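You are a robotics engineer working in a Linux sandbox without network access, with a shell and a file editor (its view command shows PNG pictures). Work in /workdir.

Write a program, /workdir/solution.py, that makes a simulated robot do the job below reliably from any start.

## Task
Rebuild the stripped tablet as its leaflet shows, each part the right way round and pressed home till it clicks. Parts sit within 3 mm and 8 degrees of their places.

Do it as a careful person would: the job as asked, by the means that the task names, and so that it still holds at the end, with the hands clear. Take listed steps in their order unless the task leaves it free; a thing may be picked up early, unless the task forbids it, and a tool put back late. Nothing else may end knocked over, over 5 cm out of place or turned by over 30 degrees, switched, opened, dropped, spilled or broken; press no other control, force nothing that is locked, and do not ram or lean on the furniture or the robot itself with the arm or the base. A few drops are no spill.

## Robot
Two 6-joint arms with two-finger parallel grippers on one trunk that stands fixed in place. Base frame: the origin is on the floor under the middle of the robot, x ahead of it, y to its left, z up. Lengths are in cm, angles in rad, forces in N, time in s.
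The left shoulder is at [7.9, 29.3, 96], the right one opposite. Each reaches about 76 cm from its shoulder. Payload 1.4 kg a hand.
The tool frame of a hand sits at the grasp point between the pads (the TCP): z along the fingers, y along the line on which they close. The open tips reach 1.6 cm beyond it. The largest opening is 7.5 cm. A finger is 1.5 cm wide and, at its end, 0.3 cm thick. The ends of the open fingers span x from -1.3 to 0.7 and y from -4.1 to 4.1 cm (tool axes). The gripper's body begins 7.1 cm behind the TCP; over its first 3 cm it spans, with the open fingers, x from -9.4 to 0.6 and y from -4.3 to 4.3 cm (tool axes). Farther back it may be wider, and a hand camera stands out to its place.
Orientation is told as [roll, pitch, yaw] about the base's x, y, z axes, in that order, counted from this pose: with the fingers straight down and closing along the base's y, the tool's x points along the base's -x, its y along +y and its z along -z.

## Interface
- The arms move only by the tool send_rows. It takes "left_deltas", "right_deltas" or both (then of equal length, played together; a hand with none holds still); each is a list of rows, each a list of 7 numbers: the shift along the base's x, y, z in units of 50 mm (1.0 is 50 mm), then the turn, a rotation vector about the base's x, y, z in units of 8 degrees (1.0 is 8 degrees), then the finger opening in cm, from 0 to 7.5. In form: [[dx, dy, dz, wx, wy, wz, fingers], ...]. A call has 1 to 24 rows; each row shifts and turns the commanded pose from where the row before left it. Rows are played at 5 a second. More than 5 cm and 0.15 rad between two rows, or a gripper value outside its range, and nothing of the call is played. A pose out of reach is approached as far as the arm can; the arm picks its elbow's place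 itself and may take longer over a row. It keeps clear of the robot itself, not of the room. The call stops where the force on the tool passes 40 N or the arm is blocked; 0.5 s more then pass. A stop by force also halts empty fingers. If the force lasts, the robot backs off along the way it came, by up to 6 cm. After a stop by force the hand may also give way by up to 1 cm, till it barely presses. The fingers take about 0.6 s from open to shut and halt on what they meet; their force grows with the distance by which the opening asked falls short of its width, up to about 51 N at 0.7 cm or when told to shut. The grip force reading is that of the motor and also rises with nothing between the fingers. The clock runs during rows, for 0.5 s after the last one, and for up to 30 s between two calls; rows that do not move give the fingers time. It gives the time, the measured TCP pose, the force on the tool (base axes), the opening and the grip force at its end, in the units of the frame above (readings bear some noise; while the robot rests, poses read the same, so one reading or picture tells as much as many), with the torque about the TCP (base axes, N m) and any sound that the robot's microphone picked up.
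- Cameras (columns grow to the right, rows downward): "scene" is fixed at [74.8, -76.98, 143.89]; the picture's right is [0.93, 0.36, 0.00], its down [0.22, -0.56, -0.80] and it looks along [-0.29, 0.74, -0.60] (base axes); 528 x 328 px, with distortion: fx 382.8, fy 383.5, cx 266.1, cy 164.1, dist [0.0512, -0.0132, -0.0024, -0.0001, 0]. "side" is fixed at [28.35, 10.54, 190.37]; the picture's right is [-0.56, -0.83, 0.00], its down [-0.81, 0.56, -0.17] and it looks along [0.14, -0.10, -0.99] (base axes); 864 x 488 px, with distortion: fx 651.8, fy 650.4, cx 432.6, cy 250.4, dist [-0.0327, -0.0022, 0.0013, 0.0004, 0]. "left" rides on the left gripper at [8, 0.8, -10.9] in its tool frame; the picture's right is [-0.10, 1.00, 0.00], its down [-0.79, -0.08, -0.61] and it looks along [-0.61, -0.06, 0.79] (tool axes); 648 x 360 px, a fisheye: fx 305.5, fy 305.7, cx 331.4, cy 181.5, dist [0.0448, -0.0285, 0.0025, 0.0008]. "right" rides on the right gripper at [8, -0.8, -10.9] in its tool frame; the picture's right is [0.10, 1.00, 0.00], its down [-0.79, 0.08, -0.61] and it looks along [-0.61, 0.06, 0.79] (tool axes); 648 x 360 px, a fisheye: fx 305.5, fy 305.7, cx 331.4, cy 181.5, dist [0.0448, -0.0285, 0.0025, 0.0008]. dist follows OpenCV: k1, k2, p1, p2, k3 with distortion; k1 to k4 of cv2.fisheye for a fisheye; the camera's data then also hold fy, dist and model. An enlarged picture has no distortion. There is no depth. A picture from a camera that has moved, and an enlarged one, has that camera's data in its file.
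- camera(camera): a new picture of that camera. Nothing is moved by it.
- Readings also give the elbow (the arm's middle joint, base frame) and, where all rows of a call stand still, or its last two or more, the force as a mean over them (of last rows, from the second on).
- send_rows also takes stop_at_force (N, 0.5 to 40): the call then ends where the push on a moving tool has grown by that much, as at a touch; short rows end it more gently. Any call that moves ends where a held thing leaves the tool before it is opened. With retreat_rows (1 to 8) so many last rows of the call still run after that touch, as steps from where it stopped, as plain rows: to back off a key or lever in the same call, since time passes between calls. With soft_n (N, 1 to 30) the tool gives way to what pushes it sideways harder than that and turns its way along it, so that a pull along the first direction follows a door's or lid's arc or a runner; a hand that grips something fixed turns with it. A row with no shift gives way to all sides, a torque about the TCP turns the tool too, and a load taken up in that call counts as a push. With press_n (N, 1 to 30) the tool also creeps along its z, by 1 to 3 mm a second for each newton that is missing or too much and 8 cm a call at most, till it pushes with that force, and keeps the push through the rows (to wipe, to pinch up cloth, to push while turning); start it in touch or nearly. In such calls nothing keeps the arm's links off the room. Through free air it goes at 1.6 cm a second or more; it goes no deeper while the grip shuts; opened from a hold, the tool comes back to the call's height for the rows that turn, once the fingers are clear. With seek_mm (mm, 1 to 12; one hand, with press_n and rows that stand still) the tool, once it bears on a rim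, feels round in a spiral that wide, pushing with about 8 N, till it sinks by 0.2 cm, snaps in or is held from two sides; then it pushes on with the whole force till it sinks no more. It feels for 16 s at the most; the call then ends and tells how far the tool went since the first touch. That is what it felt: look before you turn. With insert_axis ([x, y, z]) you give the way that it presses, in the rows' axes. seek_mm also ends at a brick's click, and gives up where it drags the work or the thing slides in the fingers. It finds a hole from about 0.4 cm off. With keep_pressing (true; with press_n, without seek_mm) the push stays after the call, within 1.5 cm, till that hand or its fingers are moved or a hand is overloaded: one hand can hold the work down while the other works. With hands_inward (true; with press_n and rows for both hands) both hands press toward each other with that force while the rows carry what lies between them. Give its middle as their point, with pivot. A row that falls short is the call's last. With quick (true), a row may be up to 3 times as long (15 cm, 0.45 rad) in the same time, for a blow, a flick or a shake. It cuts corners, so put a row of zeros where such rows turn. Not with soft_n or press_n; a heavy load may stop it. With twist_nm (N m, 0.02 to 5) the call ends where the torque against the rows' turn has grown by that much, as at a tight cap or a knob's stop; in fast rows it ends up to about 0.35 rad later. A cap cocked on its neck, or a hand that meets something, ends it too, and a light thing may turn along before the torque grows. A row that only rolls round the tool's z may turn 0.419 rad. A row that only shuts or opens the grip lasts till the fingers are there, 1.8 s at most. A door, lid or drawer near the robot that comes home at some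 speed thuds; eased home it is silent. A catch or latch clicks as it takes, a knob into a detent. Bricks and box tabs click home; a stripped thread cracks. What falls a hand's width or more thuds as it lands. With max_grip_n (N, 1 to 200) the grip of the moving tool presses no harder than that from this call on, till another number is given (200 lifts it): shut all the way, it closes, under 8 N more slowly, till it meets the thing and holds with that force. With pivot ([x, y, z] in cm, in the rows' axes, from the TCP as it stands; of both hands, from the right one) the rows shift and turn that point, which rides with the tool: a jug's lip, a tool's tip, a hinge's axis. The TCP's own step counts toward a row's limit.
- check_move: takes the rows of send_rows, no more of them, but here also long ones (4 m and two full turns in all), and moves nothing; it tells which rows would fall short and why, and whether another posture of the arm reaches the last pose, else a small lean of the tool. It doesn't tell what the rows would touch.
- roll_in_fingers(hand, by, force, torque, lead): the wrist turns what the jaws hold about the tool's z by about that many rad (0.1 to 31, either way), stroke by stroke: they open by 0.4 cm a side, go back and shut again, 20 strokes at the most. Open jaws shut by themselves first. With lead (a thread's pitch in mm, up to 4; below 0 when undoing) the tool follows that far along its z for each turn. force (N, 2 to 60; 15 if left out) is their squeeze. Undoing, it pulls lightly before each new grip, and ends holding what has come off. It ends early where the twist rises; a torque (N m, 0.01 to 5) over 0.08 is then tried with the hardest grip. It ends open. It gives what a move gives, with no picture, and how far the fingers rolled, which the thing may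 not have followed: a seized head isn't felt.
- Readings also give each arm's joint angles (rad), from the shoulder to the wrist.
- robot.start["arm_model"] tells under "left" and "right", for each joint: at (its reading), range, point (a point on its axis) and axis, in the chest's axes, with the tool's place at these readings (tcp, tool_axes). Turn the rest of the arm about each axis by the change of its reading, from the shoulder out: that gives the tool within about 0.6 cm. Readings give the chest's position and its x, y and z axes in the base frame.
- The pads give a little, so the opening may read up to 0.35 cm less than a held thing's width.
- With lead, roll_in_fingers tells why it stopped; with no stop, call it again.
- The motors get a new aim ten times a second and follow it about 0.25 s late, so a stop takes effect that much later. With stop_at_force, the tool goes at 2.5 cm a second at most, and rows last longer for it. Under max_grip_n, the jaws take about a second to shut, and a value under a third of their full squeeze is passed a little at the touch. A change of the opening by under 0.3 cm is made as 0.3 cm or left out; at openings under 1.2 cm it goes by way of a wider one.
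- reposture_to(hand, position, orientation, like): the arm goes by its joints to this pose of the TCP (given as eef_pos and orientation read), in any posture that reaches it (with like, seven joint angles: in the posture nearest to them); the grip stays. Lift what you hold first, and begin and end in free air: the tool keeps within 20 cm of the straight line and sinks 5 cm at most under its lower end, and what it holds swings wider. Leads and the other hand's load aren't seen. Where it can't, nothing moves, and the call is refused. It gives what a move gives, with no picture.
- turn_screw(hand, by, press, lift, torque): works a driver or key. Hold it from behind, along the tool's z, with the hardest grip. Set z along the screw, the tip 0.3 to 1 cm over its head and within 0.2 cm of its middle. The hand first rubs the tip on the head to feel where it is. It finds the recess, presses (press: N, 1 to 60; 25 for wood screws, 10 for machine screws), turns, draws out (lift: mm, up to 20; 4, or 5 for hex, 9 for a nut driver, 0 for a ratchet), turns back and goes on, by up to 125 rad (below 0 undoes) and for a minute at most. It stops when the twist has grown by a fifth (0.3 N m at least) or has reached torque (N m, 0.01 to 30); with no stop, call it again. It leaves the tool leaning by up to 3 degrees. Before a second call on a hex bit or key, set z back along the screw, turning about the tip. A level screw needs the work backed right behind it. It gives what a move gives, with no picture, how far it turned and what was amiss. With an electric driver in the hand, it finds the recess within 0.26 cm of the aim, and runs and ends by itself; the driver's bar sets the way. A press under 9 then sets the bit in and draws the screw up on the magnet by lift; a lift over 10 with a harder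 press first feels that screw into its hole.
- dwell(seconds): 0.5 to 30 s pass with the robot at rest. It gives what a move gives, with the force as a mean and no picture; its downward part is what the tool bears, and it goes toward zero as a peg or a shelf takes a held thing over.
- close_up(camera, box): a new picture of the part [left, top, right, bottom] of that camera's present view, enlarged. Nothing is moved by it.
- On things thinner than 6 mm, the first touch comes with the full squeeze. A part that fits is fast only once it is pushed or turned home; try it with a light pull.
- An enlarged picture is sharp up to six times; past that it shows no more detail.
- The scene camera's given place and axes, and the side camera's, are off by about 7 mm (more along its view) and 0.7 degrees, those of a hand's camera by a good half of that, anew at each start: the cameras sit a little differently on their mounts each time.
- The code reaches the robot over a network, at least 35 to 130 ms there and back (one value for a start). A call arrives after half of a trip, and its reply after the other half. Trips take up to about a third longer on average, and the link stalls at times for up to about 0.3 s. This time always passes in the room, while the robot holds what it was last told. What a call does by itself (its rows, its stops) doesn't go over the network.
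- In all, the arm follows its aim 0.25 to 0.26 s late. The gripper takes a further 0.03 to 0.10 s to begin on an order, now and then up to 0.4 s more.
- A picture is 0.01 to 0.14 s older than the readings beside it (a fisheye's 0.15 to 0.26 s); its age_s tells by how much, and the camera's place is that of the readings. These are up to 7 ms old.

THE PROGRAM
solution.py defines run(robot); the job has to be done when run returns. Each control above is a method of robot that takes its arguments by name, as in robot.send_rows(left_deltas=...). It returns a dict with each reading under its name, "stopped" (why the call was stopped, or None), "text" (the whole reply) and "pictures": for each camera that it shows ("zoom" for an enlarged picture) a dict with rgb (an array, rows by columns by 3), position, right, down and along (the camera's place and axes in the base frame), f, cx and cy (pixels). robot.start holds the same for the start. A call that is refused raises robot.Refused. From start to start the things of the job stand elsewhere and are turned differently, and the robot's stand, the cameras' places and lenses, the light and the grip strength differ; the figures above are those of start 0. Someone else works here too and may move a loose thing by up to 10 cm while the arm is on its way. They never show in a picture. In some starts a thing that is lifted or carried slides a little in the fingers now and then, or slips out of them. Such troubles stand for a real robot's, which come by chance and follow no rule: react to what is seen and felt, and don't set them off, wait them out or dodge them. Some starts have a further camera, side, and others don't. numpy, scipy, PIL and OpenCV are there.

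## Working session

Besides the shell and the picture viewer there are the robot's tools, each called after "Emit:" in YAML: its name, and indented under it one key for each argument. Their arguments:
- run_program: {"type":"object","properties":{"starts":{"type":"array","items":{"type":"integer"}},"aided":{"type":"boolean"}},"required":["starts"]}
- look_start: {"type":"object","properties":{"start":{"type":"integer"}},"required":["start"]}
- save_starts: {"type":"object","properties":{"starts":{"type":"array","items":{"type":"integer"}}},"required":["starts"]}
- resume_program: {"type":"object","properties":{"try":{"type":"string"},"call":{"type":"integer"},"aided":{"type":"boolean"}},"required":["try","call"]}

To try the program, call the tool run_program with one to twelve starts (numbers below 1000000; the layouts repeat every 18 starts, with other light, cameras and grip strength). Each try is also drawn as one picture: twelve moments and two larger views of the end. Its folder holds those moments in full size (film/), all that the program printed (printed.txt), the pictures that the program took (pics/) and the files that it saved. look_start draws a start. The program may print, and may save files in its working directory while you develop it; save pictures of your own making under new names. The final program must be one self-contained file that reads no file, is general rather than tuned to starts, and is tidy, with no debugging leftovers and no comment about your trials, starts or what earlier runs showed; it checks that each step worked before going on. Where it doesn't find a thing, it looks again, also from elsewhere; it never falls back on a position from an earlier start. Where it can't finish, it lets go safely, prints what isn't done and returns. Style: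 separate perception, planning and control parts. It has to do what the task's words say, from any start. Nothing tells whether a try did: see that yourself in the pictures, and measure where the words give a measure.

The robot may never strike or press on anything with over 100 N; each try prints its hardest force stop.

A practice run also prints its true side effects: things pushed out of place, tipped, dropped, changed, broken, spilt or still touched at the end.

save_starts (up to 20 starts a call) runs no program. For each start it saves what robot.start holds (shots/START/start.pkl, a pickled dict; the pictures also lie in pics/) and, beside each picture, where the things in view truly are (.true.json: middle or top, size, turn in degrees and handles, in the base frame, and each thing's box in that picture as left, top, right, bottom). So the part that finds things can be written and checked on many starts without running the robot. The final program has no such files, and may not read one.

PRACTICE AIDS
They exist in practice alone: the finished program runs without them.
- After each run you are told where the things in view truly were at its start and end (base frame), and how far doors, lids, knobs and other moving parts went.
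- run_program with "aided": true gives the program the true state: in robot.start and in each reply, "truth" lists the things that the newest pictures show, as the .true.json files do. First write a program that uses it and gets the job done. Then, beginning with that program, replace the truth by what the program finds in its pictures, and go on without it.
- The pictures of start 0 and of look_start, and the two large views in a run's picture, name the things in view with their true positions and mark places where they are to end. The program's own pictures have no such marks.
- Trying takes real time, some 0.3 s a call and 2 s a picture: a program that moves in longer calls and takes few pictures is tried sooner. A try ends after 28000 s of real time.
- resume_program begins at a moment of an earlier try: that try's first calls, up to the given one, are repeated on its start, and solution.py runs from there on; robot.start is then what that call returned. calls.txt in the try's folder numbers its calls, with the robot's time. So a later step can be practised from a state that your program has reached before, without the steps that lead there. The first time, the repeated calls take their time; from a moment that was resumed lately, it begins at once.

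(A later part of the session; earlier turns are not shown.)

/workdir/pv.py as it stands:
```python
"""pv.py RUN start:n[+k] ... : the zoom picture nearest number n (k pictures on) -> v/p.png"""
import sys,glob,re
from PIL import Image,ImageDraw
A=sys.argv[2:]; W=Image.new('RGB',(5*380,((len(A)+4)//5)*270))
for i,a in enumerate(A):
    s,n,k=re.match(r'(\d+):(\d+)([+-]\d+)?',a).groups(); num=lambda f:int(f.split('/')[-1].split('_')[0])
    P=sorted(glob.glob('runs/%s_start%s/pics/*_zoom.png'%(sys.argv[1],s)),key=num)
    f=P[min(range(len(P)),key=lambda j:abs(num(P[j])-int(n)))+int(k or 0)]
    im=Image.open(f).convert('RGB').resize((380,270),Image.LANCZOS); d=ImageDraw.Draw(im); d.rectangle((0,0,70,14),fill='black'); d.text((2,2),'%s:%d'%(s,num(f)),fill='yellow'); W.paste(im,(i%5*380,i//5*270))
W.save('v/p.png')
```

```bash
cd /workdir; cat src/20_vision.py
```

```text
# ============================================================================
# Perception
# ============================================================================
# Bodies are (model, pose) pairs. Everything here works in the camera's frame
# unless a camera pose is passed along.

class Picture:
    """A picture with its lens. `hidden` marks pixels that the fingers cover."""

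    def __init__(self, data):
        self.rgb = np.asarray(data["rgb"]).astype(np.float32)
        self.shape = self.rgb.shape[:2]
        self.f = np.array([data["f"], data.get("fy", data["f"])], float)
        self.c = np.array([data["cx"], data["cy"]], float)
        self.lens = data.get("model")
        self.dist = np.array(data["dist"], float) if self.lens else None
        axes = np.c_[data["right"], data["down"], data["along"]]
        self.told = pose(data["position"], Rotation.from_matrix(axes).as_matrix())
        self.hidden = np.zeros(self.shape, bool)
        self.outlines_only, self._levels = False, {}

    def stencil(self, colour):
        """A copy that shows only where the picture has the hue of a reddish colour."""
        seen, wanted = (np.log((rgb[..., :1] + 30) / (rgb[..., 1:] + 30)) for rgb in (self.rgb, np.array(colour)))
        share = np.clip(((seen / wanted).min(2) - 0.3) / 0.45, 0, 1)
        twin = copy.copy(self)
        twin.rgb, twin.outlines_only, twin._levels = np.dstack([60 * share] * 3).astype(np.float32), True, {}
        return twin

    def project(self, points):
        points = np.asarray(points, float)
        xy = points[..., :2] / np.maximum(points[..., 2:], 0.5)
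        r2 = (xy ** 2).sum(-1, keepdims=True)
        if self.lens == "fisheye":
            r = np.sqrt(r2) + 1e-9
            a = np.arctan(r)
            xy = xy * a * np.polyval(np.r_[self.dist[3::-1], 1], np.minimum(a, 1.25) ** 2) / r
        elif self.lens:
            k1, k2, p1, p2, k3 = self.dist
            r2, x, y = np.minimum(r2, 1.5), xy[..., :1], xy[..., 1:]
            xy = xy * np.polyval([k3, k2, k1, 1], r2) + np.concatenate(
                [2 * p1 * x * y + p2 * (r2 + 2 * x * x), p1 * (r2 + 2 * y * y) + 2 * p2 * x * y], -1)
        return xy * self.f + self.c

    def shows(self, uv, margin=0):
        """Which pixels lie in the picture and clear of the fingers."""
        h, w = self.shape
        u, v = uv[..., 0], uv[..., 1]
        inside = (u >= margin) & (v >= margin) & (u < w - 1 - margin) & (v < h - 1 - margin)
        return inside & ~self.hidden[np.clip(v, 0, h - 1).astype(int), np.clip(u, 0, w - 1).astype(int)]

    def blurred(self, scale):
        if scale not in self._levels:
            self._levels[scale] = cv2.GaussianBlur(self.rgb, (0, 0), 0.8 * scale)
        return self._levels[scale]

    def pattern(self):
        """The pixels at which the colour changes sharply."""
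        fine = self.blurred(1)
        change = np.linalg.norm(cv2.morphologyEx(fine, cv2.MORPH_GRADIENT, np.ones((3, 3))), axis=2)
        return change > 4 * np.median(change) + 0.03 * np.linalg.norm(fine, axis=2)


def sample(image, uv, interpolation=cv2.INTER_LINEAR):
    """The image's values at an array of pixel places."""
    grid = uv.reshape(len(uv), -1, 2).astype(np.float32)
    out = cv2.remap(image, grid, None, interpolation, borderMode=cv2.BORDER_REPLICATE)
    return out.reshape(uv.shape[:-1] + image.shape[2:])


def facing(model, T):
    """A body as the camera sees it: from below it shows its bare underside."""
    return (model, T) if inv(T)[2, 3] > 0.2 else (model.underside, T @ pose(rot=turn((0, np.pi, 0))))


def render(picture, bodies, project=None, shape=None):
    """Paint bodies from the lowest up, by default as the picture would show them. Returns colours
    and, per pixel, the number of the face that shows: 2 * block for a top, one more for a side."""
    project, shape = project or picture.project, shape or picture.shape
    bodies = [facing(*body) for body in bodies]
    colours = np.empty(shape + (3,), np.float32)
    colours[:] = MAT
    faces = np.full(shape, -1, np.float32)
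    firsts = np.cumsum([0] + [len(model.blocks) for model, _ in bodies])

    def paint(uv, colour, light, face):
        outline = np.round(np.clip(uv, -4000, 4000) * 16).astype(np.int32)
        cv2.fillConvexPoly(colours, outline, [light * value for value in colour], shift=4)
        cv2.fillConvexPoly(faces, outline, float(face), shift=4)

    up = min(bodies, key=lambda body: body[0].level)[1][:3, 2]
    for k in np.argsort([up @ T[:3, 3] + model.level for model, T in bodies], kind="stable"):
        model, T = bodies[k]
        shade = 0.45 * (picture.told[2, :3] @ T[:3, 2]) ** 2
        for index, b in enumerate(model.blocks, firsts[k]):
            n = len(b.outline)
            points = apply(T, np.c_[np.r_[b.outline, b.foot], np.repeat([b.z1, b.z0], n)])
            if points[:, 2].max() < 1:
                continue
            uv = project(points)
            if (uv.max(0) < 0).any() or (uv.min(0) > shape[::-1]).any():
                continue
            if b.z1 > b.z0:
                paint(cv2.convexHull(uv.astype(np.float32))[:, 0], b.colour, 1 - shade, 2 * index + 1)
            paint(uv[:n], b.colour, 0.55 + shade, 2 * index)
    return colours, faces


def edge_points(model, T):
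    """A body's edges as rows of point, tangent, face and whether it is shiny,
    with the two upright edges that bound a part as the camera sees it."""
    rows = np.c_[model.points, model.tangents, 2 * model.owner + model.lower, model.shiny]
    if model.level == 0:
        index = int(np.argmax([np.ptp(b.outline, axis=0).prod() * (b.z1 - b.z0) for b in model.blocks]))
        b, eye = model.blocks[index], complex(*inv(T)[:2, 3])
        bearings = np.angle(1 - b.outline @ (1, 1j) / eye)
        rows = np.vstack([rows] + [(*b.outline[corner], z, 0, 0, way, 2 * index + 1, b.shiny)
                                   for corner, way in ((bearings.argmin(), 1), (bearings.argmax(), -1))
                                   for z in np.arange(b.z0 + 0.08, b.z1 - 0.05, 0.08)])
    return np.c_[apply(T, rows[:, :3]), rows[:, 3:6] @ T[:3, :3].T, rows[:, 6:]]


Edges = namedtuple("Edges", "points normals places strength")
Fit = namedtuple("Fit", "pose score count covariance evidence")


def find_edges(picture, group, context, scale, reach):
    """Where the picture shows the edges that the group's bodies should make.

    For each visible edge point, up to three places along its normal (as
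    normal . pixel) at which the colour changes in the expected way."""
    shape = tuple(int(np.ceil(n / scale)) for n in picture.shape)
    bodies = group + context * (not picture.outlines_only)
    colours, faces = render(picture, bodies, lambda p: picture.project(p) / scale, shape)
    parts, first = [], 0
    for model, T in (facing(*body) for body in group):
        per_point = 0.1 * picture.f[0] / max(np.linalg.norm(T[:3, 3]), 8.0)
        rows = edge_points(model, T)[::max(1, int(round(3.5 * scale / per_point)))]
        rows[:, 6] += 2 * first
        parts.append(rows)
        first += len(model.blocks)
    rows = np.vstack(parts)
    uv = picture.project(rows[:, :3])
    keep = (rows[:, 2] > 2) & picture.shows(uv, 2 * scale)
    rows, uv = rows[keep], uv[keep]
    if len(rows) < 4:
        return None
    along = unit(picture.project(rows[:, :3] + 0.01 * rows[:, 3:6]) - uv)
    normals = np.c_[-along[:, 1], along[:, 0]]
    probe = uv[:, None] / scale + normals[:, None] * np.array([-1.2, 1.9])[:, None]
    face, colour = sample(faces, probe, cv2.INTER_NEAREST), sample(colours, probe, cv2.INTER_NEAREST)
    change = colour[:, 1] - colour[:, 0]
    contrast = np.linalg.norm(change, axis=1)
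    any_sign = (face[:, 1] < 0) | (rows[:, 7] > 0)
    own = (face[:, 0] == rows[:, 6]) | (face[:, 0] == rows[:, 6] + 1) & (rows[:, 6] % 2 == 0)
    keep = own & (face[:, 1] != face[:, 0]) & (any_sign | (contrast > 38))
    if picture.outlines_only:
        keep &= face[:, 1] < 0
        any_sign[:], change[:] = False, -1
    keep &= picture.shows(uv + 3 * scale * normals) & picture.shows(uv - 3 * scale * normals)
    if keep.sum() < 4:
        return None
    rows, uv, along, normals, change, any_sign = (a[keep] for a in (rows, uv, along, normals, change, any_sign))

    offsets = np.arange(-reach - 2, reach + 3) * scale
    grid = (uv[:, None, None] + normals[:, None, None] * offsets[:, None, None]
            + along[:, None, None] * (np.array([-1.3, 0, 1.3]) * scale)[:, None])
    profile = sample(picture.blurred(scale), grid).mean(2)
    slope = profile[:, 2:] - profile[:, :-2]
    size = np.linalg.norm(slope, axis=2)
    agree = (slope * unit(change)[:, None]).sum(2)
    response = np.where(any_sign[:, None], size, np.maximum(agree, 0))
    left, mid, right = response[:, :-2], response[:, 1:-1], response[:, 2:]
    peak = (mid > left) & (mid >= right) & (mid > 9) & (mid > 0.55 * size[:, 1:-1])
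    peak &= mid > 0.25 * mid.max(1, keepdims=True)
    shift = 0.5 * (left - right) / np.minimum(left - 2 * mid + right, -1e-6)
    best = np.argsort(-mid * peak, axis=1)[:, :3]
    places = np.take_along_axis(offsets[2:-2] + shift * scale, best, 1) + (uv * normals).sum(1)[:, None]
    strength = np.take_along_axis(np.minimum(mid / 30, 1) * peak, best, 1)
    return Edges(rows[:, :3], normals, places, strength)


def fit(picture, group, pivot, sigma, context=(), slack=0.3, start=None, riders=()):
    """Move a rigid group of bodies till its edges lie on the picture's.

    The group's poses are given relative to the frame `pivot`, whose expected
    pose in the camera's frame is known to `sigma` (three shifts and three
    turns in that frame). `slack` is how far off the first guess may look, in
    cm. `context` stays put and `riders` move along; both may hide edges. The
    result holds the fitted pivot, the share of edges that matched, their number,
    the remaining uncertainty, and how many more distinct edges matched than missed."""
    T = pivot if start is None else start
    prior = np.diag(1 / np.square(sigma))
    pixels = slack * picture.f[0] / np.linalg.norm((T @ group[0][1])[:3, 3])
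    scales = [s for s in (8, 4, 2) if pixels > 3 * s]
    stages = [(s, 7, 4.0) for s in scales] + [(1, 7, 3.0), (1, 4, 1.2)]
    for scale, reach, width in stages:
        edges = find_edges(picture, [(m, T @ P) for m, P in group],
                           [*context, *((m, T @ P) for m, P in riders)], scale, reach)
        if edges is None:
            return Fit(T, 0.0, 0, np.diag(np.square(sigma)), 0)
        local = apply(inv(T), edges.points)
        for tolerance in np.geomspace(width, 0.9, 6) * scale:
            points = apply(T, local)
            uv = picture.project(points)
            gaps = edges.places - (uv * edges.normals).sum(1)[:, None]
            weights = edges.strength / (1 + (gaps / tolerance) ** 2) ** 2
            choice = weights.argmax(1)[:, None]
            gap, weight = np.take_along_axis(gaps, choice, 1)[:, 0], np.take_along_axis(weights, choice, 1)[:, 0]
            pull = np.stack([((picture.project(points + 0.01 * axis) - uv) * edges.normals).sum(1) / 0.01
                             for axis in T[:3, :3].T], 1)
            J = np.c_[pull, np.cross(local, pull)]
            weight = weight / (1.5 * scale) ** 2
            information = J.T @ (J * weight[:, None]) + prior
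            T = T @ step(np.linalg.solve(information, J.T @ (weight * gap) - prior @ unstep(inv(pivot) @ T)))
    hit = ((np.abs(gaps) < 1.5) & (edges.strength > 0)).any(1)
    weakest = eigh(*(n.T @ n + 2 * np.eye(2) for n in (edges.normals[hit], edges.normals)))[0][0]
    score = min(hit.mean(), 0.45 + weakest)     # edges of one direction alone prove little
    evidence = len(np.unique(uv[hit] // 5, axis=0)) * (2 - 1 / max(score, 0.55))
    return Fit(T, score, int(hit.sum()), np.linalg.inv(information), evidence)


def edge_field(rgb, floor):
    """Colour gradients of about unit length, with hue weighed above brightness."""
    log = np.log(cv2.GaussianBlur(rgb, (0, 0), 1.0) + 25)
    channels = cv2.transform(log, np.array([[0.33, 0.34, 0.33], [1.4, -1.4, 0], [0.6, 0.6, -1.2]]))
    gx, gy = (cv2.Sobel(channels, cv2.CV_32F, dx, 1 - dx, scale=1 / 8) for dx in (1, 0))
    size = np.sqrt((gx ** 2 + gy ** 2).sum(2, keepdims=True) + floor ** 2)
    return gx / size, gy / size


def unsigned(gx, gy):
    """An edge field's directions with their angles doubled, so that either contrast counts alike."""
    return np.dstack([(gx ** 2 - gy ** 2).sum(2), 2 * (gx * gy).sum(2)])


def search(picture, camera, group, centre, reach, yaws, density, count=3, on_mat=True, ignore=False):
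    """Likely poses of a level group within `reach` of `centre` (its frame's place in the
    base frame), best first, as (score, pose). `ignore` marks pixels that don't count."""
    radius = max(model.radius + np.linalg.norm(P[:2, 3]) for model, P in group) + 3 / density
    model, P = group[0]
    plane = centre[2] + P[2, 3] + model.blocks[0].z1
    eye, view = camera[:3, 3], inv(camera)
    half, span = int(radius * density) + 1, int(reach * density) + 1
    axis = np.arange(-half - span, half + span + 1) / density
    ground = np.stack(np.broadcast_arrays(centre[0] + axis[:, None], centre[1] + axis, plane), -1)
    points = apply(view, ground)
    uv = picture.project(points)
    seen = picture.shows(uv) & (points[..., 2] > 2)
    if not seen.any():
        return []
    shrink = picture.f[0] / np.median(np.linalg.norm(points[seen], axis=1)) / density
    top = sample(picture.blurred(max(1, int(0.5 * shrink))), uv)
    seen = cv2.erode(seen.astype(np.float32), np.ones((5, 5)))
    seen *= 1 - 0.8 * sample(np.zeros(picture.shape, np.float32) + ignore, uv)
    field = edge_field(top, 0.025)
    field = [g * seen[..., None] for g in (*field, unsigned(*field))]

    def onto_plane(points):
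        rays = points @ camera[:3, :3].T
        spot = eye[:2] + rays[:, :2] * (plane - eye[2]) / np.minimum(rays[:, 2:], -0.1)
        return ((spot - centre[:2]) * density + half)[:, ::-1] * 2 + 0.5

    found, size = [], 2 * half + 1
    for yaw in yaws:
        T = view @ flat(*centre, yaw)
        colours, faces = render(picture, [(m, T @ P) for m, P in group], onto_plane, (2 * size, 2 * size))
        template = edge_field(cv2.resize(colours, (size, size), interpolation=cv2.INTER_AREA), 0.04)
        if not on_mat:      # on unknown ground the outline may have any contrast
            inside = cv2.resize((faces >= 0).astype(np.float32), (size, size), interpolation=cv2.INTER_AREA)
            outline = unsigned(*edge_field(np.dstack([60 + 120 * inside] * 3), 0.08))
            template = [g * cv2.erode(inside, np.ones((5, 5)))[..., None] for g in template] + [outline]
        energy = sum((g ** 2).sum(2) for g in template)
        match = sum(cv2.matchTemplate(a, b, cv2.TM_CCORR) for a, b in zip(field, template))
        match /= cv2.matchTemplate(seen, energy, cv2.TM_CCORR) + 0.25 * energy.sum()
        for _ in range(min(count, 4)):
            i, j = np.unravel_index(match.argmax(), match.shape)
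            found.append((1.25 * match[i, j], flat(centre[0] + (i - span) / density,
                                                   centre[1] + (j - span) / density, centre[2], yaw)))
            cv2.circle(match, (int(j), int(i)), int(0.4 * half) + 1, -1.0, -1)
    found.sort(key=lambda item: -item[0])
    best = []
    for score, T in found:
        if all(apart(T, U) > 0.4 * radius or abs(wrap(yaw_of(T) - yaw_of(U))) > 0.6 for _, U in best):
            best.append((score, T))
        if len(best) == count:
            break
    return best


def outlines(picture, bodies):
    """The pixels on and next to the edges of some bodies."""
    faces, kernel = render(picture, bodies)[1], np.ones((7, 7))
    return cv2.dilate(faces, kernel) != cv2.erode(faces, kernel)


def strange_edges(picture, bodies):
    """The pixels that show an edge, however faint, where the first body's grey floor should be bare."""
    floors = [2 * k for k, b in enumerate(bodies[0][0].blocks) if b.colour == GREY]
    bare = np.isin(render(picture, bodies)[1], floors) & ~picture.hidden
    change = cv2.morphologyEx(np.log(picture.blurred(1.5) + 25), cv2.MORPH_GRADIENT, np.ones((3, 3)))
    change = np.linalg.norm(change, axis=2)
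    return (cv2.erode(bare.astype(np.uint8), np.ones((11, 11))) > 0) & (change > 3 * np.median(change) + 0.02)


def likeness(picture, model, T, shades=(1.0,)):
    """How well the colours on a body's upturned faces match the picture's, from 0 to 1,
    in the best of some shades that it may lie in."""
    model, T = facing(model, T)
    colours, faces = render(picture, [(model, T)])
    faces[picture.hidden] = -1
    sides = (0, 1) if abs(picture.told[2, :3] @ T[:3, 2]) < 0.8 else (0,)
    patches = []
    matt = {b.colour for b in model.blocks if b.z1 > b.z0 or not b.shiny}
    for colour, side in itertools.product(sorted(matt), sides):
        where = np.isin(faces, [2 * k + side for k, b in enumerate(model.blocks) if b.colour == colour])
        if where.sum() >= 12:
            patches.append((np.median(picture.rgb[where], 0), colours[where][0], where.sum() ** 0.25))
    if not patches:
        return 0.0
    seen, painted, weights = map(np.array, zip(*patches))

    def match(shade):
        ratios = np.log((seen / shade + 30) / (painted + 30))
        light = ratios.mean(1)
        tint = np.linalg.norm(ratios - light[:, None], axis=1)
        light -= np.clip(np.average(light, weights=weights), -0.35, 0.35)
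        return float(np.exp(-np.average((tint / 0.3) ** 2 + (light / 0.5) ** 2, weights=weights)))

    return max(map(match, shades))


def way_round(picture, model, T):
    """How much better a picture shows a body at T than turned half round: about 1 for sure, -1 for
    surely not, and 0 if what tells the two apart is out of sight."""
    (this, faces), (other, others) = (render(picture, [(model, U)]) for U in (T, T @ flat(0, 0, 0, np.pi)))
    shown = ((faces >= 0) & (others >= 0) & ~picture.hidden)[..., None].astype(np.float32)
    scale = np.clip(0.08 * picture.f[0] / T[2, 3], 1, 3)

    def detail(image):
        fine, coarse = (cv2.GaussianBlur(image * shown, (0, 0), sigma)
                        / (cv2.GaussianBlur(shown, (0, 0), sigma)[..., None] + 0.01) for sigma in (scale, 5 * scale))
        return (fine - coarse) * shown

    gain = ((this * shown).sum() + 1) / ((picture.rgb * shown).sum() + 1)
    difference, seen = detail((this - other) / 2), detail(gain * picture.rgb - (this + other) / 2)
    return (difference * seen).sum() / ((difference ** 2).sum() + 4e5)


def clutter(picture, model, T):
    """The share of a body's bare faces, its underside and flanks, on which the picture shows a pattern.
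    For the heat sink's top it is the other way round: that should show its fins."""
    shown, T = facing(model, T)
    faces, kernel = render(picture, [(shown, T)])[1], np.ones((7, 7))
    inner = (faces >= 0) & (cv2.dilate(faces, kernel) == cv2.erode(faces, kernel)) & ~picture.hidden
    if shown is MODELS["heat sink"]:
        return max(0, 0.25 - 3 * (picture.pattern & inner).sum() / (inner.sum() + 30))
    bare = inner & ((faces % 2 == 1) | (shown is not model))
    return (picture.pattern & bare).sum() / (inner.sum() + 30)


# The hand's frame has the tool's axes and lies midway between the fingertips,
# at the corner that faces the camera. FINGER holds one finger's corners in it.
HAND = pose((0.5, 0, 1.6))
FINGER_END = 0.95       # width of a finger's flat end
FINGER_ROUNDING = 0.11  # how far that end lies beyond the outline that the camera sees
FINGER = np.array([(x, y, z) for z, near, far, thick in ((0.05, 0.06, -1.0, 0.33), (-8.7, 0.3, -9.9, 2.5))
                   for x in (near, far) for y in (-0.04, thick)])
PALM = np.array(list(itertools.product((0.3, -10.0), (-6.5, 6.5), (-8.5, -12.0))))


def hide_hand(picture, mount, width):
    """Mark what the fingers and the palm cover, for a camera at `mount` in the hand."""
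    mask = np.zeros(picture.shape, np.uint8)
    for corners in ((FINGER + (0, width / 2, 0)) * (1, side, 1) for side in (-1, 1)):
        paint_hull(mask, picture, apply(inv(mount), corners))
    paint_hull(mask, picture, apply(inv(mount), PALM))
    picture.hidden = cv2.dilate(mask, np.ones((5, 5))) > 0


def paint_hull(mask, picture, corners):
    share = np.linspace(0, 1, 5)[:, None, None, None]
    points = (share * corners[:, None] + (1 - share) * corners).reshape(-1, 3)
    uv = np.clip(picture.project(points), -3000, 3000).astype(np.int32)
    cv2.fillConvexPoly(mask, cv2.convexHull(uv), 1)


def find_fingertips(pictures, mount, width):
    """The camera's true place in the hand, from pictures of the open fingers over
    different ground: only the fingers are dark in all of them. None if they don't show."""
    picture = pictures[0]
    bright = cv2.GaussianBlur(np.max([p.rgb[..., 1] for p in pictures], 0), (0, 0), 0.7)
    rays = []
    for side in (-1, 1):
        tip = picture.project(apply(inv(mount), (0, side * width / 2, 0)))
        for reach, up in ((90, 1), (40, 4)):
            corner = tip.round().astype(int) - reach
            patch = cv2.getRectSubPix(bright, (2 * reach + 1,) * 2, (corner + reach).tolist())
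            patch = cv2.resize(patch, None, fx=up, fy=up, interpolation=cv2.INTER_CUBIC)
            low, high = np.percentile(patch, (2, 60))
            _, labels = cv2.connectedComponents((patch < (low + high) / 2).astype(np.uint8))
            if high < 1.5 * low or not labels[-1].any():
                return None
            finger = labels == np.bincount(labels[-1][labels[-1] > 0]).argmax()
            top = np.flatnonzero(finger.any(1))[0]
            rows = np.arange(top + 7 * up, top + 21 * up)
            if top == 0 or rows[-1] >= len(finger):
                return None
            inner = [np.flatnonzero(finger[row])[0 if side > 0 else -1] - 0.5 * side for row in rows]
            tip = np.array([np.polyval(np.polyfit(rows, inner, 1), top) + 0.5, top]) / up - 0.5 + corner
        rays.append(mount[:3, :3] @ np.r_[(tip - picture.c) / picture.f, 1])
    depths = np.linalg.lstsq(np.c_[-rays[0], rays[1]], (0, width, 0), rcond=None)[0]
    place = -(depths[0] * rays[0] + depths[1] * rays[1]) / 2 - (0, 0, FINGER_ROUNDING)
    skew = np.linalg.norm(depths[1] * rays[1] - depths[0] * rays[0] - (0, width, 0))
    return pose(place, mount[:3, :3]) if np.linalg.norm(place - mount[:3, 3]) < 2.5 and skew < 0.15 else None


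class Anchor:
    """The frame of something that mostly stays put: a first guess of its pose, and
    how far off that may be, which grows whenever the thing may have been pushed."""

    SIGMA = np.array((1.5, 1.5, 0.1, 0.001, 0.001, 0.05))

    def __init__(self, guess):
        self.pose = guess
        self.renew()

    def renew(self):
        """Count the guess as a new one, of whose error earlier sightings tell nothing."""
        self.variance, self.token = 1.0, object()

    def jolt(self, distance):
        self.variance += (distance / self.SIGMA[0]) ** 2


class Belief:
    """How far a hand truly lies from where its motors read it.

    A Gaussian process over the sightings of anchors: steady offsets of the joints,
    the hand and the base, a part that changes with posture, a part that drifts
    from look to look, and the error of each anchor's own guess."""

    JOINT, HAND, BASE = (0.01, 0.01, 0.015, 0.02, 0.02, 0.04), (0.4,) * 3 + (0.04,) * 3, (0.3,) * 3 + (0.005,) * 3
    POSTURE, DRIFT = np.repeat([0.3, 0.008], 3), np.repeat([0.08, 0.004], 3)
    MEMORY = 60

    def __init__(self, chain):
        self.chain, self.sightings, self.looks = chain, [], 0

    def _describe(self, q, anchor):
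        hand = self.chain.forward(q) @ HAND
        steady = np.hstack([self.chain.jacobian(q) * self.JOINT,
                            np.kron(np.eye(2), hand[:3, :3]) * self.HAND, np.diag(self.BASE)])
        own = np.eye(6)
        own[:3, 3:] = np.cross(np.eye(3), hand[:3, 3] - anchor.pose[:3, 3]).T
        return q, self.looks, anchor.token, anchor.variance, steady, own * anchor.SIGMA

    def _kernel(self, these, those):
        q, t, token, variance, steady, own = zip(*these)
        q2, t2, token2, variance2, steady2, own2 = zip(*those)
        distance = np.linalg.norm(np.array(q)[:, None] - np.array(q2), axis=2)
        later = np.abs(np.subtract.outer(t, t2))
        same = np.array([[a is b for b in token2] for a in token]) * np.minimum.outer(variance, variance2)
        return (np.vstack(steady) @ np.vstack(steady2).T
                + np.kron(same, np.ones((6, 6))) * (np.vstack(own) @ np.vstack(own2).T)
                + np.kron(np.exp(-distance ** 2 / 0.5), np.diag(self.POSTURE ** 2))
                + np.kron(np.exp(-later / 3 - distance / 0.4), np.diag(self.DRIFT ** 2)))

    def note(self, q, anchor, hand, covariance):
        """At the joint angles q the hand was seen at `hand`, taking the anchor's guess as true."""
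        self.looks += 1
        read = self.chain.forward(q) @ HAND
        error = np.r_[hand[:3, 3] - read[:3, 3], rotvec(hand[:3, :3] @ read[:3, :3].T)]
        if len(self.sightings) >= self.MEMORY:
            angles = np.array([s[0][0] for s in self.sightings])
            gaps = np.linalg.norm(angles[:, None] - angles, axis=2) + np.tril(np.full((len(angles),) * 2, 9.0))
            del self.sightings[gaps[:-10].min(1).argmin()]
        self.sightings.append((self._describe(q, anchor), error, covariance))
        inputs, errors, noises = zip(*self.sightings)
        self.precision = np.linalg.inv(self._kernel(inputs, inputs) + block_diag(*noises))
        self.weights = self.precision @ np.concatenate(errors)

    def knows(self, anchor):
        return any(inputs[2] is anchor.token for inputs, _, _ in self.sightings)

    def error(self, q, anchor):
        if not self.sightings:
            return np.zeros(6)
        return self._kernel([self._describe(q, anchor)], [s[0] for s in self.sightings]) @ self.weights

    def doubt(self, q, anchor):
        """The standard deviation that is left in the error."""
        this = [self._describe(q, anchor)]
        covariance = self._kernel(this, this)
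        if self.sightings:
            cross = self._kernel(this, [s[0] for s in self.sightings])
            covariance -= cross @ self.precision @ cross.T
        return np.sqrt(np.abs(np.diag(covariance)) + self.DRIFT ** 2)

    def hand(self, q, anchor):
        error, read = self.error(q, anchor), self.chain.forward(q) @ HAND
        return pose(read[:3, 3] + error[:3], turn(error[3:]) @ read[:3, :3])

    def tool(self, hand, anchor, rounds=3, q=None):
        """The tool pose that the motors read when the hand is at a pose, or that they
        would read if the error stayed as it is at the angles q."""
        tool = hand @ inv(HAND)
        for _ in range(rounds if q is None else 1):
            error = self.error(self.chain.inverse(tool)[0] if q is None else q, anchor)
            tool = pose(hand[:3, 3] - error[:3], turn(-error[3:]) @ hand[:3, :3]) @ inv(HAND)
        return tool

    def joints(self, hand, anchor):
        return self.chain.solve(self.tool(hand, anchor))
```

```bash
cd /workdir; awk '$1>=1238 && $1<=1560 && $4=="close_up"{printf "%s ",$1}' runs/054_start211/calls.txt; echo; tail -3 runs/054_start211/calls.txt; for s in 200 201 202 203 204 205 206 207 208 209 210 211; do tail -1 runs/054_start$s/calls.txt; done; cat runs/054_start211/pics/1248_zoom.json; grep -n -i "cover" src/10_catalogue.py; cat build.py; cat dev.py | head -120
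```

```text
1240 1243 1248 1250 1261 1266 1269 1272 1275 1278 1281 1284 1287 1290 1293 1296 1299 1302 1305 1308 1311 1314 1317 1320 1324 1328 1329 1330 1331 1332 1333 1334 1335 1337 1338 1339 1340 1341 1342 1343 1344 1347 1350 1353 1356 1359 1362 1365 1368 1371 1374 1377 1380 1383 1386 1389 1392 1395 1398 1401 1404 1407 1412 1415 1418 1421 1424 1427 1430 1433 1436 1439 1442 1445 1448 1451 1454 1457 1462 1465 1468 1470 1473 1475 1478 1481 1483 1490 1492 1495 1497 1500 1504 1508 1510 1512 1515 1518 1520 1523 1530 1532 1534 1536 1539 1543 1550 1552 
1596 2528.5 s reposture_to
1597 2533.9 s send_rows
1598 2535.6 s send_rows
1585 2226.1 s send_rows
1323 1754.7 s send_rows
1565 2076.4 s send_rows
1068 1447.7 s send_rows
1165 1573.4 s send_rows
1280 1759.4 s send_rows
1289 1815.0 s send_rows
1166 1612.7 s send_rows
1071 1480.7 s send_rows
1560 2212.3 s send_rows
1470 2246.1 s send_rows
1598 2535.6 s send_rows
{"position": [46.78, 37.38, 95.45], "right": [0.0894, 0.9955, 0.0328], "down": [0.5513, -0.0769, 0.8307], "along": [0.8295, -0.0562, -0.5557], "f": 428.0, "cx": 327.2, "cy": 457.2, "age_s": 0.181}185:def cover():
202:    "antenna": antenna(), "speaker": speaker(), "battery": battery(), "cover": cover(),
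218:    "cover": Handling(1.9, (2.36, 6.18), ((0, 0), (-8, -3), (8, 3))),
236:    Seat("cover", (0, 0, 0.13), None),
255:    for side in (-1, 1):        # the clips for the cover
"""python build.py            -> core.py (with DEV lines)
python build.py final      -> also solution.py (self-contained)
python build.py dev "k=v"  -> also solution.py stub calling dev.main(robot, k=v)"""
import glob,sys,re
src=''.join(open(f).read() for f in sorted(glob.glob('/workdir/src/*.py')))
open('/workdir/core.py','w').write(src.rstrip()+'\n')
if len(sys.argv)>1 and sys.argv[1]=='final':
    out='\n'.join(l for l in src.split('\n') if not l.endswith('# DEV'))
    out=re.sub(r'\n+(# =====+\n# \w)',r'\n\n\n\1',out).rstrip()+'\n'
    compile(out,'solution.py','exec'); open('/workdir/solution.py','w').write(out); print(len(out.split('\n')),'lines')
if len(sys.argv)>1 and sys.argv[1]=='dev':
    open('/workdir/solution.py','w').write("import sys; sys.path.insert(0,'/workdir')\nimport dev\ndef run(robot): dev.main(robot,%s)\n"%(sys.argv[2] if len(sys.argv)>2 else ''))
import core,pickle,time,os,traceback,shutil
from core import *
np.set_printoptions(precision=3,suppress=True,linewidth=200)
N=[0]; SPY=[None]; T0=time.time()
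NAMES={'tablet main board':'main board','tablet socket board':'socket board','large shield can':'large can','small shield can':'small can','copper heat sink':'heat sink','tablet ribbon':'ribbon','vibration motor':'motor','tablet speaker':'speaker','tablet battery':'battery'}
def log(*a):
    s=SPY[0]
    with open('log.txt','a') as f: print('%4d %6.1f'%(s.n,s.clock) if s else '',*a,file=f)
def trace(tag,arm,picture,group,context,result):
    if not hasattr(picture,'n'):
        N[0]+=1; picture.n=N[0]
    key={id(m):k for k,m in MODELS.items()}
    os.makedirs('tr',exist_ok=True)
    f='tr/%04d.pkl'%picture.n
    if not os.path.exists(f):
        pickle.dump(dict(jpg=cv2.imencode('.jpg',picture.rgb.astype(np.uint8),[1,90,cv2.IMWRITE_JPEG_SAMPLING_FACTOR,cv2.IMWRITE_JPEG_SAMPLING_FACTOR_444])[1],f=picture.f,c=picture.c,lens=picture.lens,dist=picture.dist,told=picture.told,mount=arm.mount if arm else None,width=arm.width if arm else None,side=arm.side if arm else None,q=arm.q if arm else None),open(f,'wb'))
    pickle.dump((tag,[(key[id(m)],T) for m,T in group],[(key[id(m)],T) for m,T in context],result.score),open(f,'ab'))
    log('        #%d %s %.2f %d'%(picture.n,tag,result.score,result.count))
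def motion(arm,before,aims):
    with open('arm.pkl','ab') as f: pickle.dump((SPY[0].n,arm.side,before,np.array(aims),arm.q,arm.play.copy(),arm.width),f)
def report(job,thing,home):
    s=SPY[0]; txt=str(unstep(inv(home)@thing.pose))
    c=[t for t in s.truth or [] if NAMES.get(t['name'],t['name']).split()[-1] in thing.kind and np.hypot(*(np.array(t['centre'][:2])-home[:2,3]))<2]
    return txt+' '+' '.join('TRUE %s %s yaw %s tilt %s z %s'%(t['name'],t['centre'],t['yaw'],t['tilt'],t['foot_top_z']) for t in c)
def truth(thing):
    t={k:v for x in SPY[0].truth or [] for k in ('cover','shell') for v in [x] if k in x['name']}
    return ' '.join('%s %s %s %s %s'%(k,v['centre'],v['yaw'],v['tilt'],v['foot_top_z']) for k,v in t.items())
class Spy:
    """counts calls, keeps last truth"""
    def __init__(s,robot): s.r=robot; s.n=0; s.truth=robot.start.get('truth'); s.start=robot.start; s.Refused=robot.Refused; s.clock=0; s.pics=0; SPY[0]=s
    def __getattr__(s,name):
        f=getattr(s.r,name)
        def g(**k):
            s.n+=1; s.pics+=name in('close_up','camera')
            r=f(**k); s.truth=r.get('truth') or s.truth; s.clock=float(r['text'].split('clock:')[1].split()[0]) if 'clock:' in r['text'] else s.clock; s.last=r
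            if r.get('stopped'): log('   STOPPED',name,r['stopped'])
            return r
        return g
class P(pickle.Pickler):
    def persistent_id(s,o):
        if isinstance(o,Spy): return 'spy'
        if isinstance(o,Model): return next(k for k,m in MODELS.items() if m is o)
class U(pickle.Unpickler):
    def find_class(s,m,n): return Job if n=='Dropper' else super().find_class(m,n)
    def persistent_load(s,k): return SPY[0] if k=='spy' else MODELS[k]
def checkpoint(job,name):
    os.makedirs('ck',exist_ok=True); s=SPY[0]
    with open('ck/%d.pkl'%s.n,'wb') as f: P(f).dump((job,s.n,N[0]))
    log('CHECKPOINT',s.n,name,'pics %d real %.0fs cpu %.0fs'%(s.pics,time.time()-T0,time.process_time()))
def main(robot,only=None,resume=None,noside=False,hook=None):
    """only: indexes of SEATS to do; resume: (run, call)"""
    robot=Spy(robot); core.TRACE=trace; core.MOTION=motion; core.LOG=log; core.REPORT=report; core.TRUTH=truth; core.CHECKPOINT=checkpoint
    shutil.copy('/workdir/core.py','core_used.txt')
    num=int(os.getcwd().split('start')[-1].split('/')[0]) if 'start' in os.getcwd() else -1
    only,resume,noside,hook=(v.get(num) if isinstance(v,dict) else v for v in (only,resume,noside,hook))
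    if noside: robot.start['pictures'].pop('side',None)
    try:
        if resume:
            job,robot.n,N[0]=U(open('/workdir/runs/%s/ck/%d.pkl'%resume,'rb')).load()
            job.__dict__.setdefault('oddities',[]); Job.survey=lambda s: None
            for t in job.scene.things: t.__dict__.setdefault('haunts',[])
        else: job=Job(robot)
        if only is not None: job.left=[s for k,s in enumerate(SEATS) if k in only and s in job.left]
        if hook: exec(open('/workdir/'+hook).read(),dict(globals(),job=job,robot=robot))
        else: job.run()
    except Exception:
        log(traceback.format_exc()); print(traceback.format_exc()[-400:])
    print('calls %d pics %d clock %.0f real %.0f cpu %.0f'%(robot.n,robot.pics,robot.clock,time.time()-T0,time.process_time()))
```

```bash
cd /workdir; sed -n 1,286p src/10_catalogue.py | sed -n 30,286p
```

```text
            points.append((x + sx * (w / 2 - rx) + rx * np.cos(a),
                           y + sy * (h / 2 - ry) + ry * np.sin(a)))
    points = np.array(points)
    return points[np.linalg.norm(points - np.roll(points, 1, 0), axis=1) > 1e-6]


def box(x, y, w, h, z0, z1, colour, r=0.0, shiny=False):
    outline = rounded(x, y, w, h, r)
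    return Block(outline, outline, z0, z1, colour, shiny)


def mark(x, y, w, h, z, colour, r=0.0, shiny=False):
    return box(x, y, w, h, z, z, colour, r, shiny)


def fence(x, y, w, h, z0, z1, bevel, colour):
    """The bevelled guide walls round a seat; long sides have only their ends walled."""
    walls, outer = [], 0.095 + bevel
    for side, (length, across, order) in itertools.product((-1, 1), ((w, h, 1), (h, w, -1))):
        for at, run in [(0, length)] if length < 2.4 else [(length / 2 - 0.3, 0.6), (0.3 - length / 2, 0.6)]:
            top, foot = (rounded(*np.add((x, y), (at, side * (across / 2 + outer - thick / 2))[::order]),
                                 *(run, thick)[::order]) for thick in (0.055, 0.055 + bevel))
            walls.append(Block(top, foot, z0, z1, colour, False))
    return walls


class Model:
    """Blocks, with points along their edges for fitting, and a skin and a relief for keeping clear."""

    CELL = 0.05

    def __init__(self, blocks, level=0.0):
        self.blocks = blocks
        self.level = level      # it is painted over whatever lies lower than this above its underside
        rows = []
        for index, b in enumerate(blocks):
            for lower, (outline, z) in enumerate([(b.outline, b.z1), (b.foot, b.z0)][:1 + (b.z1 > b.z0)]):
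                for start, end in zip(outline, np.roll(outline, -1, 0)):
                    length = np.linalg.norm(end - start)
                    count = max(1, int(length / 0.1))
                    at = start + np.outer((np.arange(count) + 0.5) / count, end - start)
                    rest = (z, *(end - start) / length, 0, index, lower)
                    rows.append(np.c_[at, np.tile(rest, (count, 1))])
        rows = np.vstack(rows)
        self.points, self.tangents = rows[:, :3], rows[:, 3:6]
        self.owner, self.lower = rows[:, 6].astype(int), rows[:, 7] > 0
        self.shiny = np.array([b.shiny for b in blocks])[self.owner]
        self.low, self.high = self.points.min(0), self.points.max(0)
        self.size = self.high - self.low
        self.radius = np.linalg.norm(self.points[:, :2], axis=1).max()
        self.middle = np.array([0, 0, self.high[2] / 2])
        self.corners = np.c_[rounded(0, 0, *self.size[:2]), np.zeros(4)]
        solid = np.array([b.z1 > b.z0 for b in blocks])[self.owner]
        centres = np.array([b.outline.mean(0) for b in blocks])[self.owner]
        rim, inward = self.points[solid], np.c_[centres - self.points[:, :2], np.zeros(len(centres))][solid]
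        self.skin = np.vstack([(rim + share * inward)[::stride] for share, stride in ((0, 2), (0.35, 3), (0.7, 5))])
        self.relief = np.full((self.size[1::-1] / self.CELL).astype(int) + 5, -9, np.float32)
        for b in blocks:
            cv2.fillConvexPoly(self.relief, self.cells(b.foot).astype(np.int32), b.z1)

    def underside(self):
        """The model without its print, turned over about its y axis."""
        return Model([b._replace(outline=b.foot[::-1] * (-1, 1), foot=b.outline[::-1] * (-1, 1), z0=-b.z1, z1=-b.z0)
                      for b in self.blocks[::-1] if b.z1 > b.z0], self.level)

    def cells(self, points):
        return np.round((points[:, :2] - self.low[:2]) / self.CELL).astype(int) + 2

    def height(self, points):
        """The top surface's height over each point; far below where there is none."""
        column, row = np.clip(self.cells(points), 0, np.array(self.relief.shape[::-1]) - 1).T
        return self.relief[row, column]


def main_board():
    top = 0.28
    return Model([box(0, 0, 9.2, 4.0, 0, 0.23, (50, 103, 62), 0.2),
                  mark(0, 0, 5.8, 3.8, top, (38, 92, 52)),
                  mark(-1.39, 0.53, 1.63, 1.22, top, BLACK), mark(1.8, 0.57, 1.05, 1.15, top, BLACK),
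                  mark(0, -1.25, 1.3, 0.55, top, GOLD),
                  *fence(-1.4, 0.6, 2.6, 2.2, top, 0.33, 0.04, SILVER),
                  *fence(1.8, 0.6, 1.8, 2.2, top, 0.33, 0.04, SILVER)])


def socket_board():
    return Model([box(0, 0, 4.4, 1.6, 0, 0.21, BLUE, 0.1), mark(0, 0.43, 1.02, 0.47, 0.22, GOLD),
                  box(0, -0.43, 0.85, 0.66, 0.21, 0.5, SILVER, 0.05, True)])


def shield_can(w):
    holes = [mark(i * w * 0.228, j * 0.5, w * 0.092, 0.2, 0.29, (55, 55, 60), 1.0)
             for i in (-1, 0, 1) for j in (-1, 0, 1)]
    return Model([box(0, 0, w - 0.02, 2.17, 0, 0.25, SILVER, 0.08, True), *holes])


def heat_sink():
    outer_fins = [box(0, side * 1.01, 5.54, 0.17, 0.14, 0.3, COPPER) for side in (-1, 1)]
    return Model([box(0, 0, 5.6, 2.2, 0, 0.14, COPPER, 0.08), *outer_fins])


def ribbon():
    top = 0.34
    corners = np.array([(0, 4.3), (-0.42, 3.45), (0.42, 3.45)])
    arrow = Block(corners, corners, top, top, WHITE, False)
    return Model([box(0, -RIBBON_PLUG, 1.4, 0.7, 0, top, BLACK), box(0, RIBBON_PLUG, 1.4, 0.7, 0, top, DARK, 0, True),
                  box(0, 0, 1.2, 9.3, top - 0.03, top, (180, 100, 32)), arrow])


def modem():
    return Model([box(0, 0, 2.2, 3.0, 0, 0.15, (45, 78, 135), 0.1),
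                  mark(0, -1.27, 1.94, 0.38, 0.15, (140, 120, 98), 0, True),
                  box(0, 0.3, 2.1, 2.3, 0.15, 0.38, (145, 145, 145), 0.08, True),
                  mark(0, 0.29, 1.9, 2.0, 0.41, WHITE), mark(0.02, 0.02, 0.8, 0.88, 0.41, (115, 115, 112))])


def selfie_camera():
    return Model([box(0, 0, 1.1, 1.6, 0, 0.52, PURPLE, 0.1), mark(0, 0.2, 0.34, 0.34, 0.54, WHITE, 1.0),
                  mark(0, -0.58, 0.92, 0.36, 0.54, (175, 100, 65))])


def rear_camera():
    return Model([box(0, 0, 1.4, 1.9, 0, 0.7, BLACK, 0.1), mark(0, -0.72, 1.22, 0.36, 0.7, (185, 110, 68))])


def motor():
    return Model([box(0, 0, 1.3, 1.3, 0, 0.46, RED, 0.65), mark(0, 0, 1.0, 1.0, 0.47, SILVER, 0.5, True)])


def headphone_socket():
    return Model([box(0, 0, 1.6, 1.0, 0, 0.57, GREEN, 0.1), mark(0.48, 0, 0.42, 0.82, 0.59, GOLD, 0, True)])


def antenna():
    top, copper = 0.54, (175, 135, 65)
    trace = [(-1.15, 0.03, 0.11, 0.6), (-0.86, 0.27, 0.68, 0.11), (-0.56, 0, 0.11, 0.64),
             (-0.29, -0.27, 0.64, 0.11), (-0.02, 0, 0.11, 0.64), (0.26, 0.27, 0.66, 0.11)]
    return Model([box(0, 0, 2.8, 1.0, 0, top, (205, 200, 190), 0.1, True), mark(0.98, 0, 0.52, 0.52, top, RED, 0.26),
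                  *[mark(*t, top, copper) for t in trace]])


def speaker():
    top = 0.73
    slots = [mark(0, 0.19 + 0.232 * k, 1.1, 0.11, top, BLACK) for k in range(6)]
    return Model([box(0, 0, 2.0, 3.6, 0, 0.7, (45, 45, 45), 0.15), mark(0, 0.75, 1.55, 1.65, top, SILVER, 0.3),
                  *slots, mark(-0.36, -1.39, 0.37, 0.36, top, GOLD), mark(0.36, -1.39, 0.37, 0.36, top, GOLD)])


def battery():
    top = 0.64
    return Model([box(0, 0, 5.6, 8.4, 0, top, (185, 183, 182), 0.15, True),
                  mark(0, 3.94, 5.42, 0.33, top, YELLOW), mark(0, -3.94, 5.42, 0.33, top, YELLOW),
                  mark(0, 3.95, 1.6, 0.5, top, RED), mark(1.52, 2.62, 1.31, 1.31, top, (115, 113, 112))])


def cover():
    top = 0.88
    feet = [mark(sx * 10.78, sy * 6.8, 2.0, 2.0, 0.99, ORANGE, 0.7) for sx, sy in ((-1, -1), (1, -1), (1, 1))]
    posts = [box(0, sy * 2.62, 2.0, 0.8, 1.05, 2.38, ORANGE, 0.1) for sy in (-1, 1)]
    return Model([box(0, 0, 24, 16, 0, top, DARK, 1.2), *feet, mark(-11.13, 7.1, 1.2, 1.2, 0.99, ORANGE, 0.4),
                  mark(-9.2, 5.71, 1.7, 1.72, 1.02, (140, 140, 140), 0.85),
                  mark(-9.2, 5.71, 1.3, 1.3, 1.04, BLACK, 0.65),
                  mark(0, 0, 6.86, 6.86, 0.99, (40, 40, 43), 3.42), *posts,
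                  box(0, 0, 2.36, 6.18, 2.38, 3.11, ORANGE, 0.2)], top)


MODELS = {
    "main board": main_board(), "socket board": socket_board(),
    "large can": shield_can(2.6), "small can": shield_can(1.8),
    "heat sink": heat_sink(), "ribbon": ribbon(), "modem": modem(),
    "selfie camera": selfie_camera(), "rear camera": rear_camera(),
    "motor": motor(), "headphone socket": headphone_socket(),
    "antenna": antenna(), "speaker": speaker(), "battery": battery(), "cover": cover(),
}

# Parts that look the same after this much of a turn.
SYMMETRY = {"large can": np.pi, "small can": np.pi, "heat sink": np.pi, "motor": 0.01}

# How a part is handled: the height of the fingertips above its underside, the size of what
# they close on, where it is pressed home, and along which axis its seat leaves them no room.
Handling = namedtuple("Handling", "tips size spots cramped", defaults=(None, ((0, 0),), None))
HANDLING = {
    "main board": Handling(-0.12), "socket board": Handling(-0.12, spots=((0, -0.4),), cramped=1),
    "large can": Handling(-0.12), "small can": Handling(-0.12), "heat sink": Handling(-0.12),
    "ribbon": Handling(0.0, spots=((0, 0), (0, RIBBON_PLUG), (0, -RIBBON_PLUG))),
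    "modem": Handling(-0.06), "selfie camera": Handling(0.14), "rear camera": Handling(0.25),
    "motor": Handling(0.0), "headphone socket": Handling(0.17), "antenna": Handling(0.15),
    "speaker": Handling(0.25), "battery": Handling(0.24),
    "cover": Handling(1.9, (2.36, 6.18), ((0, 0), (-8, -3), (8, 3))),
}

# The leaflet's steps in order: the kind of part, the middle of its underside
# in the shell (whose frame lies on its floor), and the colour that marks it.
# Those of ON_MAIN_BOARD follow that board's play in its own seat.
Seat = namedtuple("Seat", "kind at colour")
SEATS = [
    Seat("main board", (0, 5.4, 0), GREEN), Seat("socket board", (0, -6.6, 0), BLUE),
    Seat("large can", (-1.4, 6.0, 0.23), None), Seat("small can", (1.8, 6.0, 0.23), None),
    Seat("heat sink", (0, 6.0, 0.55), None),
    Seat("ribbon", (0, -1.05, 0.27), None),
    Seat("modem", (-9.4, 1.4, 0), WHITE), Seat("selfie camera", (-6.4, 6.2, 0), PURPLE),
    Seat("rear camera", (-9.2, 5.6, 0), BLACK),
    Seat("motor", (8.4, -1.0, 0), RED), Seat("headphone socket", (10.6, 0.2, 0), GREEN),
    Seat("antenna", (7.4, 6.6, 0), (205, 190, 145)), Seat("antenna", (9.6, 3.6, 0), (205, 190, 145)),
    Seat("speaker", (-9.2, -5.0, 0), BLACK), Seat("speaker", (9.2, -5.0, 0), BLACK),
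    Seat("battery", (-4.0, -1.2, 0), YELLOW), Seat("battery", (4.0, -1.2, 0), YELLOW),
    Seat("cover", (0, 0, 0.13), None),
]
ON_MAIN_BOARD = "large can", "small can", "heat sink"

PROUD = 0.11            # a part stands this far above its seat till it clicks
MAT_TOP = 74.2          # height of the work mat
MAT_THICKNESS = 0.2
MAT_MIDDLE, MAT_HALF = (0, 1), (44, 19)     # the mat's extent round the place where the shell is laid out
SHELL_FLOOR = 0.35      # the shell's floor above the mat
TRAY_FLOOR = 0.45       # a tray's floor above the mat
PEDESTAL = 0.72         # a part on its pedestal above the tray's floor


def shell():
    blocks = [box(0, 0, 24, 16, -SHELL_FLOOR, 0.13, WALL, 1.2), mark(0, 0, 23.56, 15.56, 0.02, GREY, 1.0)]
    for seat in SEATS:
        if seat.colour:
            (x, y, _), (w, h, _) = seat.at, MODELS[seat.kind].size
            blocks += [mark(x, y, 0.6 * w, 0.6 * h, 0, seat.colour), *fence(x, y, w, h, 0, WALL_TOP, 0.095, WALL)]
    for side in (-1, 1):        # the clips for the cover
        blocks += [box(side * 11.68, y, 0.2, 1.0, 0, 0.32, WALL) for y in (-2.18, 5.82)]
        blocks += [box(side * 5.54, y, 1.0, 0.2, 0, 0.32, WALL) for y in (-7.7, 7.67)]
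    return Model(blocks, -9)


def tray(rows):
    """A tray's model and its pedestals as (kind, x, y); parts lie 3 cm apart in centred rows."""
    sizes = [np.array([MODELS[kind].size[:2] for kind in row]) for row in rows]
    widths = [s[:, 0].sum() + 3 * (len(s) - 1) for s in sizes]
    depth = sum(s[:, 1].max() + 3 for s in sizes) - 3
    blocks, places = [box(0, 0, max(widths) + 1.6, depth + 1.6, -0.33, 0, GREY, 0.5)], []
    y = -depth / 2
    for row, size, width in zip(rows, sizes, widths):
        x, middle = -width / 2, y + size[:, 1].max() / 2
        for kind, (w, h) in zip(row, size):
            places.append((kind, x + w / 2, middle))
            foot = max(w - 1, 0.7 * w), max(h - 1, 0.7 * h)
            blocks.append(box(x + w / 2, middle, *foot, 0, PEDESTAL - 0.05, (58, 98, 138)))
            x += w + 3
        y += size[:, 1].max() + 3
    return Model(blocks, -9), places


MODELS["shell"] = shell()
TRAYS = {}
MODELS["large tray"], TRAYS["large tray"] = tray([
    ["large can", "small can", "heat sink", "modem"], ["main board", "socket board", "motor"],
    ["battery", "battery", "ribbon"]])
MODELS["small tray"], TRAYS["small tray"] = tray([
    ["rear camera", "selfie camera", "headphone socket", "antenna"], ["speaker", "speaker", "antenna"]])
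```

```bash
cd /workdir; ls runs/054_start211/pics | grep zoom.png | sed 's/_zoom.png//' | sort -n | awk '$1>=1238' | tr '\n' ' '; python pv.py 054 211:1245 211:1245+1 211:1245+2 211:1245+3 211:1245+4 211:1245+5 211:1245+6 211:1245+7 211:1245+8 211:1245+9 211:1470-2 211:1470-1 211:1470 211:1470+1 211:1470+2 211:1470+3 211:1470+4 211:1470+5 211:1470+6 211:1470+7 211:1470+8 211:1470+9 211:1470+10 211:1470+11 211:1470+12
```

```text
1238 1245 1248 1251 1254 1257 1260 1263 1265 1268 1272 1275 1277 1281 1283 1287 1291 1294 1297 1301 1304 1309 1311 1322 1327 1330 1333 1336 1339 1342 1345 1349 1352 1355 1358 1361 1364 1367 1370 1373 1376 1379 1382 1386 1391 1392 1393 1394 1395 1396 1397 1398 1400 1401 1402 1403 1404 1405 1406 1407 1410 1413 1416 1419 1422 1425 1428 1431 1434 1437 1440 1444 1447 1450 1453 1456 1459 1462 1465 1468 1471 1476 1479 1482 1485 1489 1492 1495 1498 1501 1504 1507 1510 1513 1516 1519 1522 1527 1530 1533 1535 1538 1540 1544 1547 1549 1556 1558 1561 1563 1566 1570 1574 1576 1578 1581 1584 1586 1589 1596 1598 1600 1602 1605 1609 1616 1618 1632 1633 1637 1639 1648 1653 1662 
```

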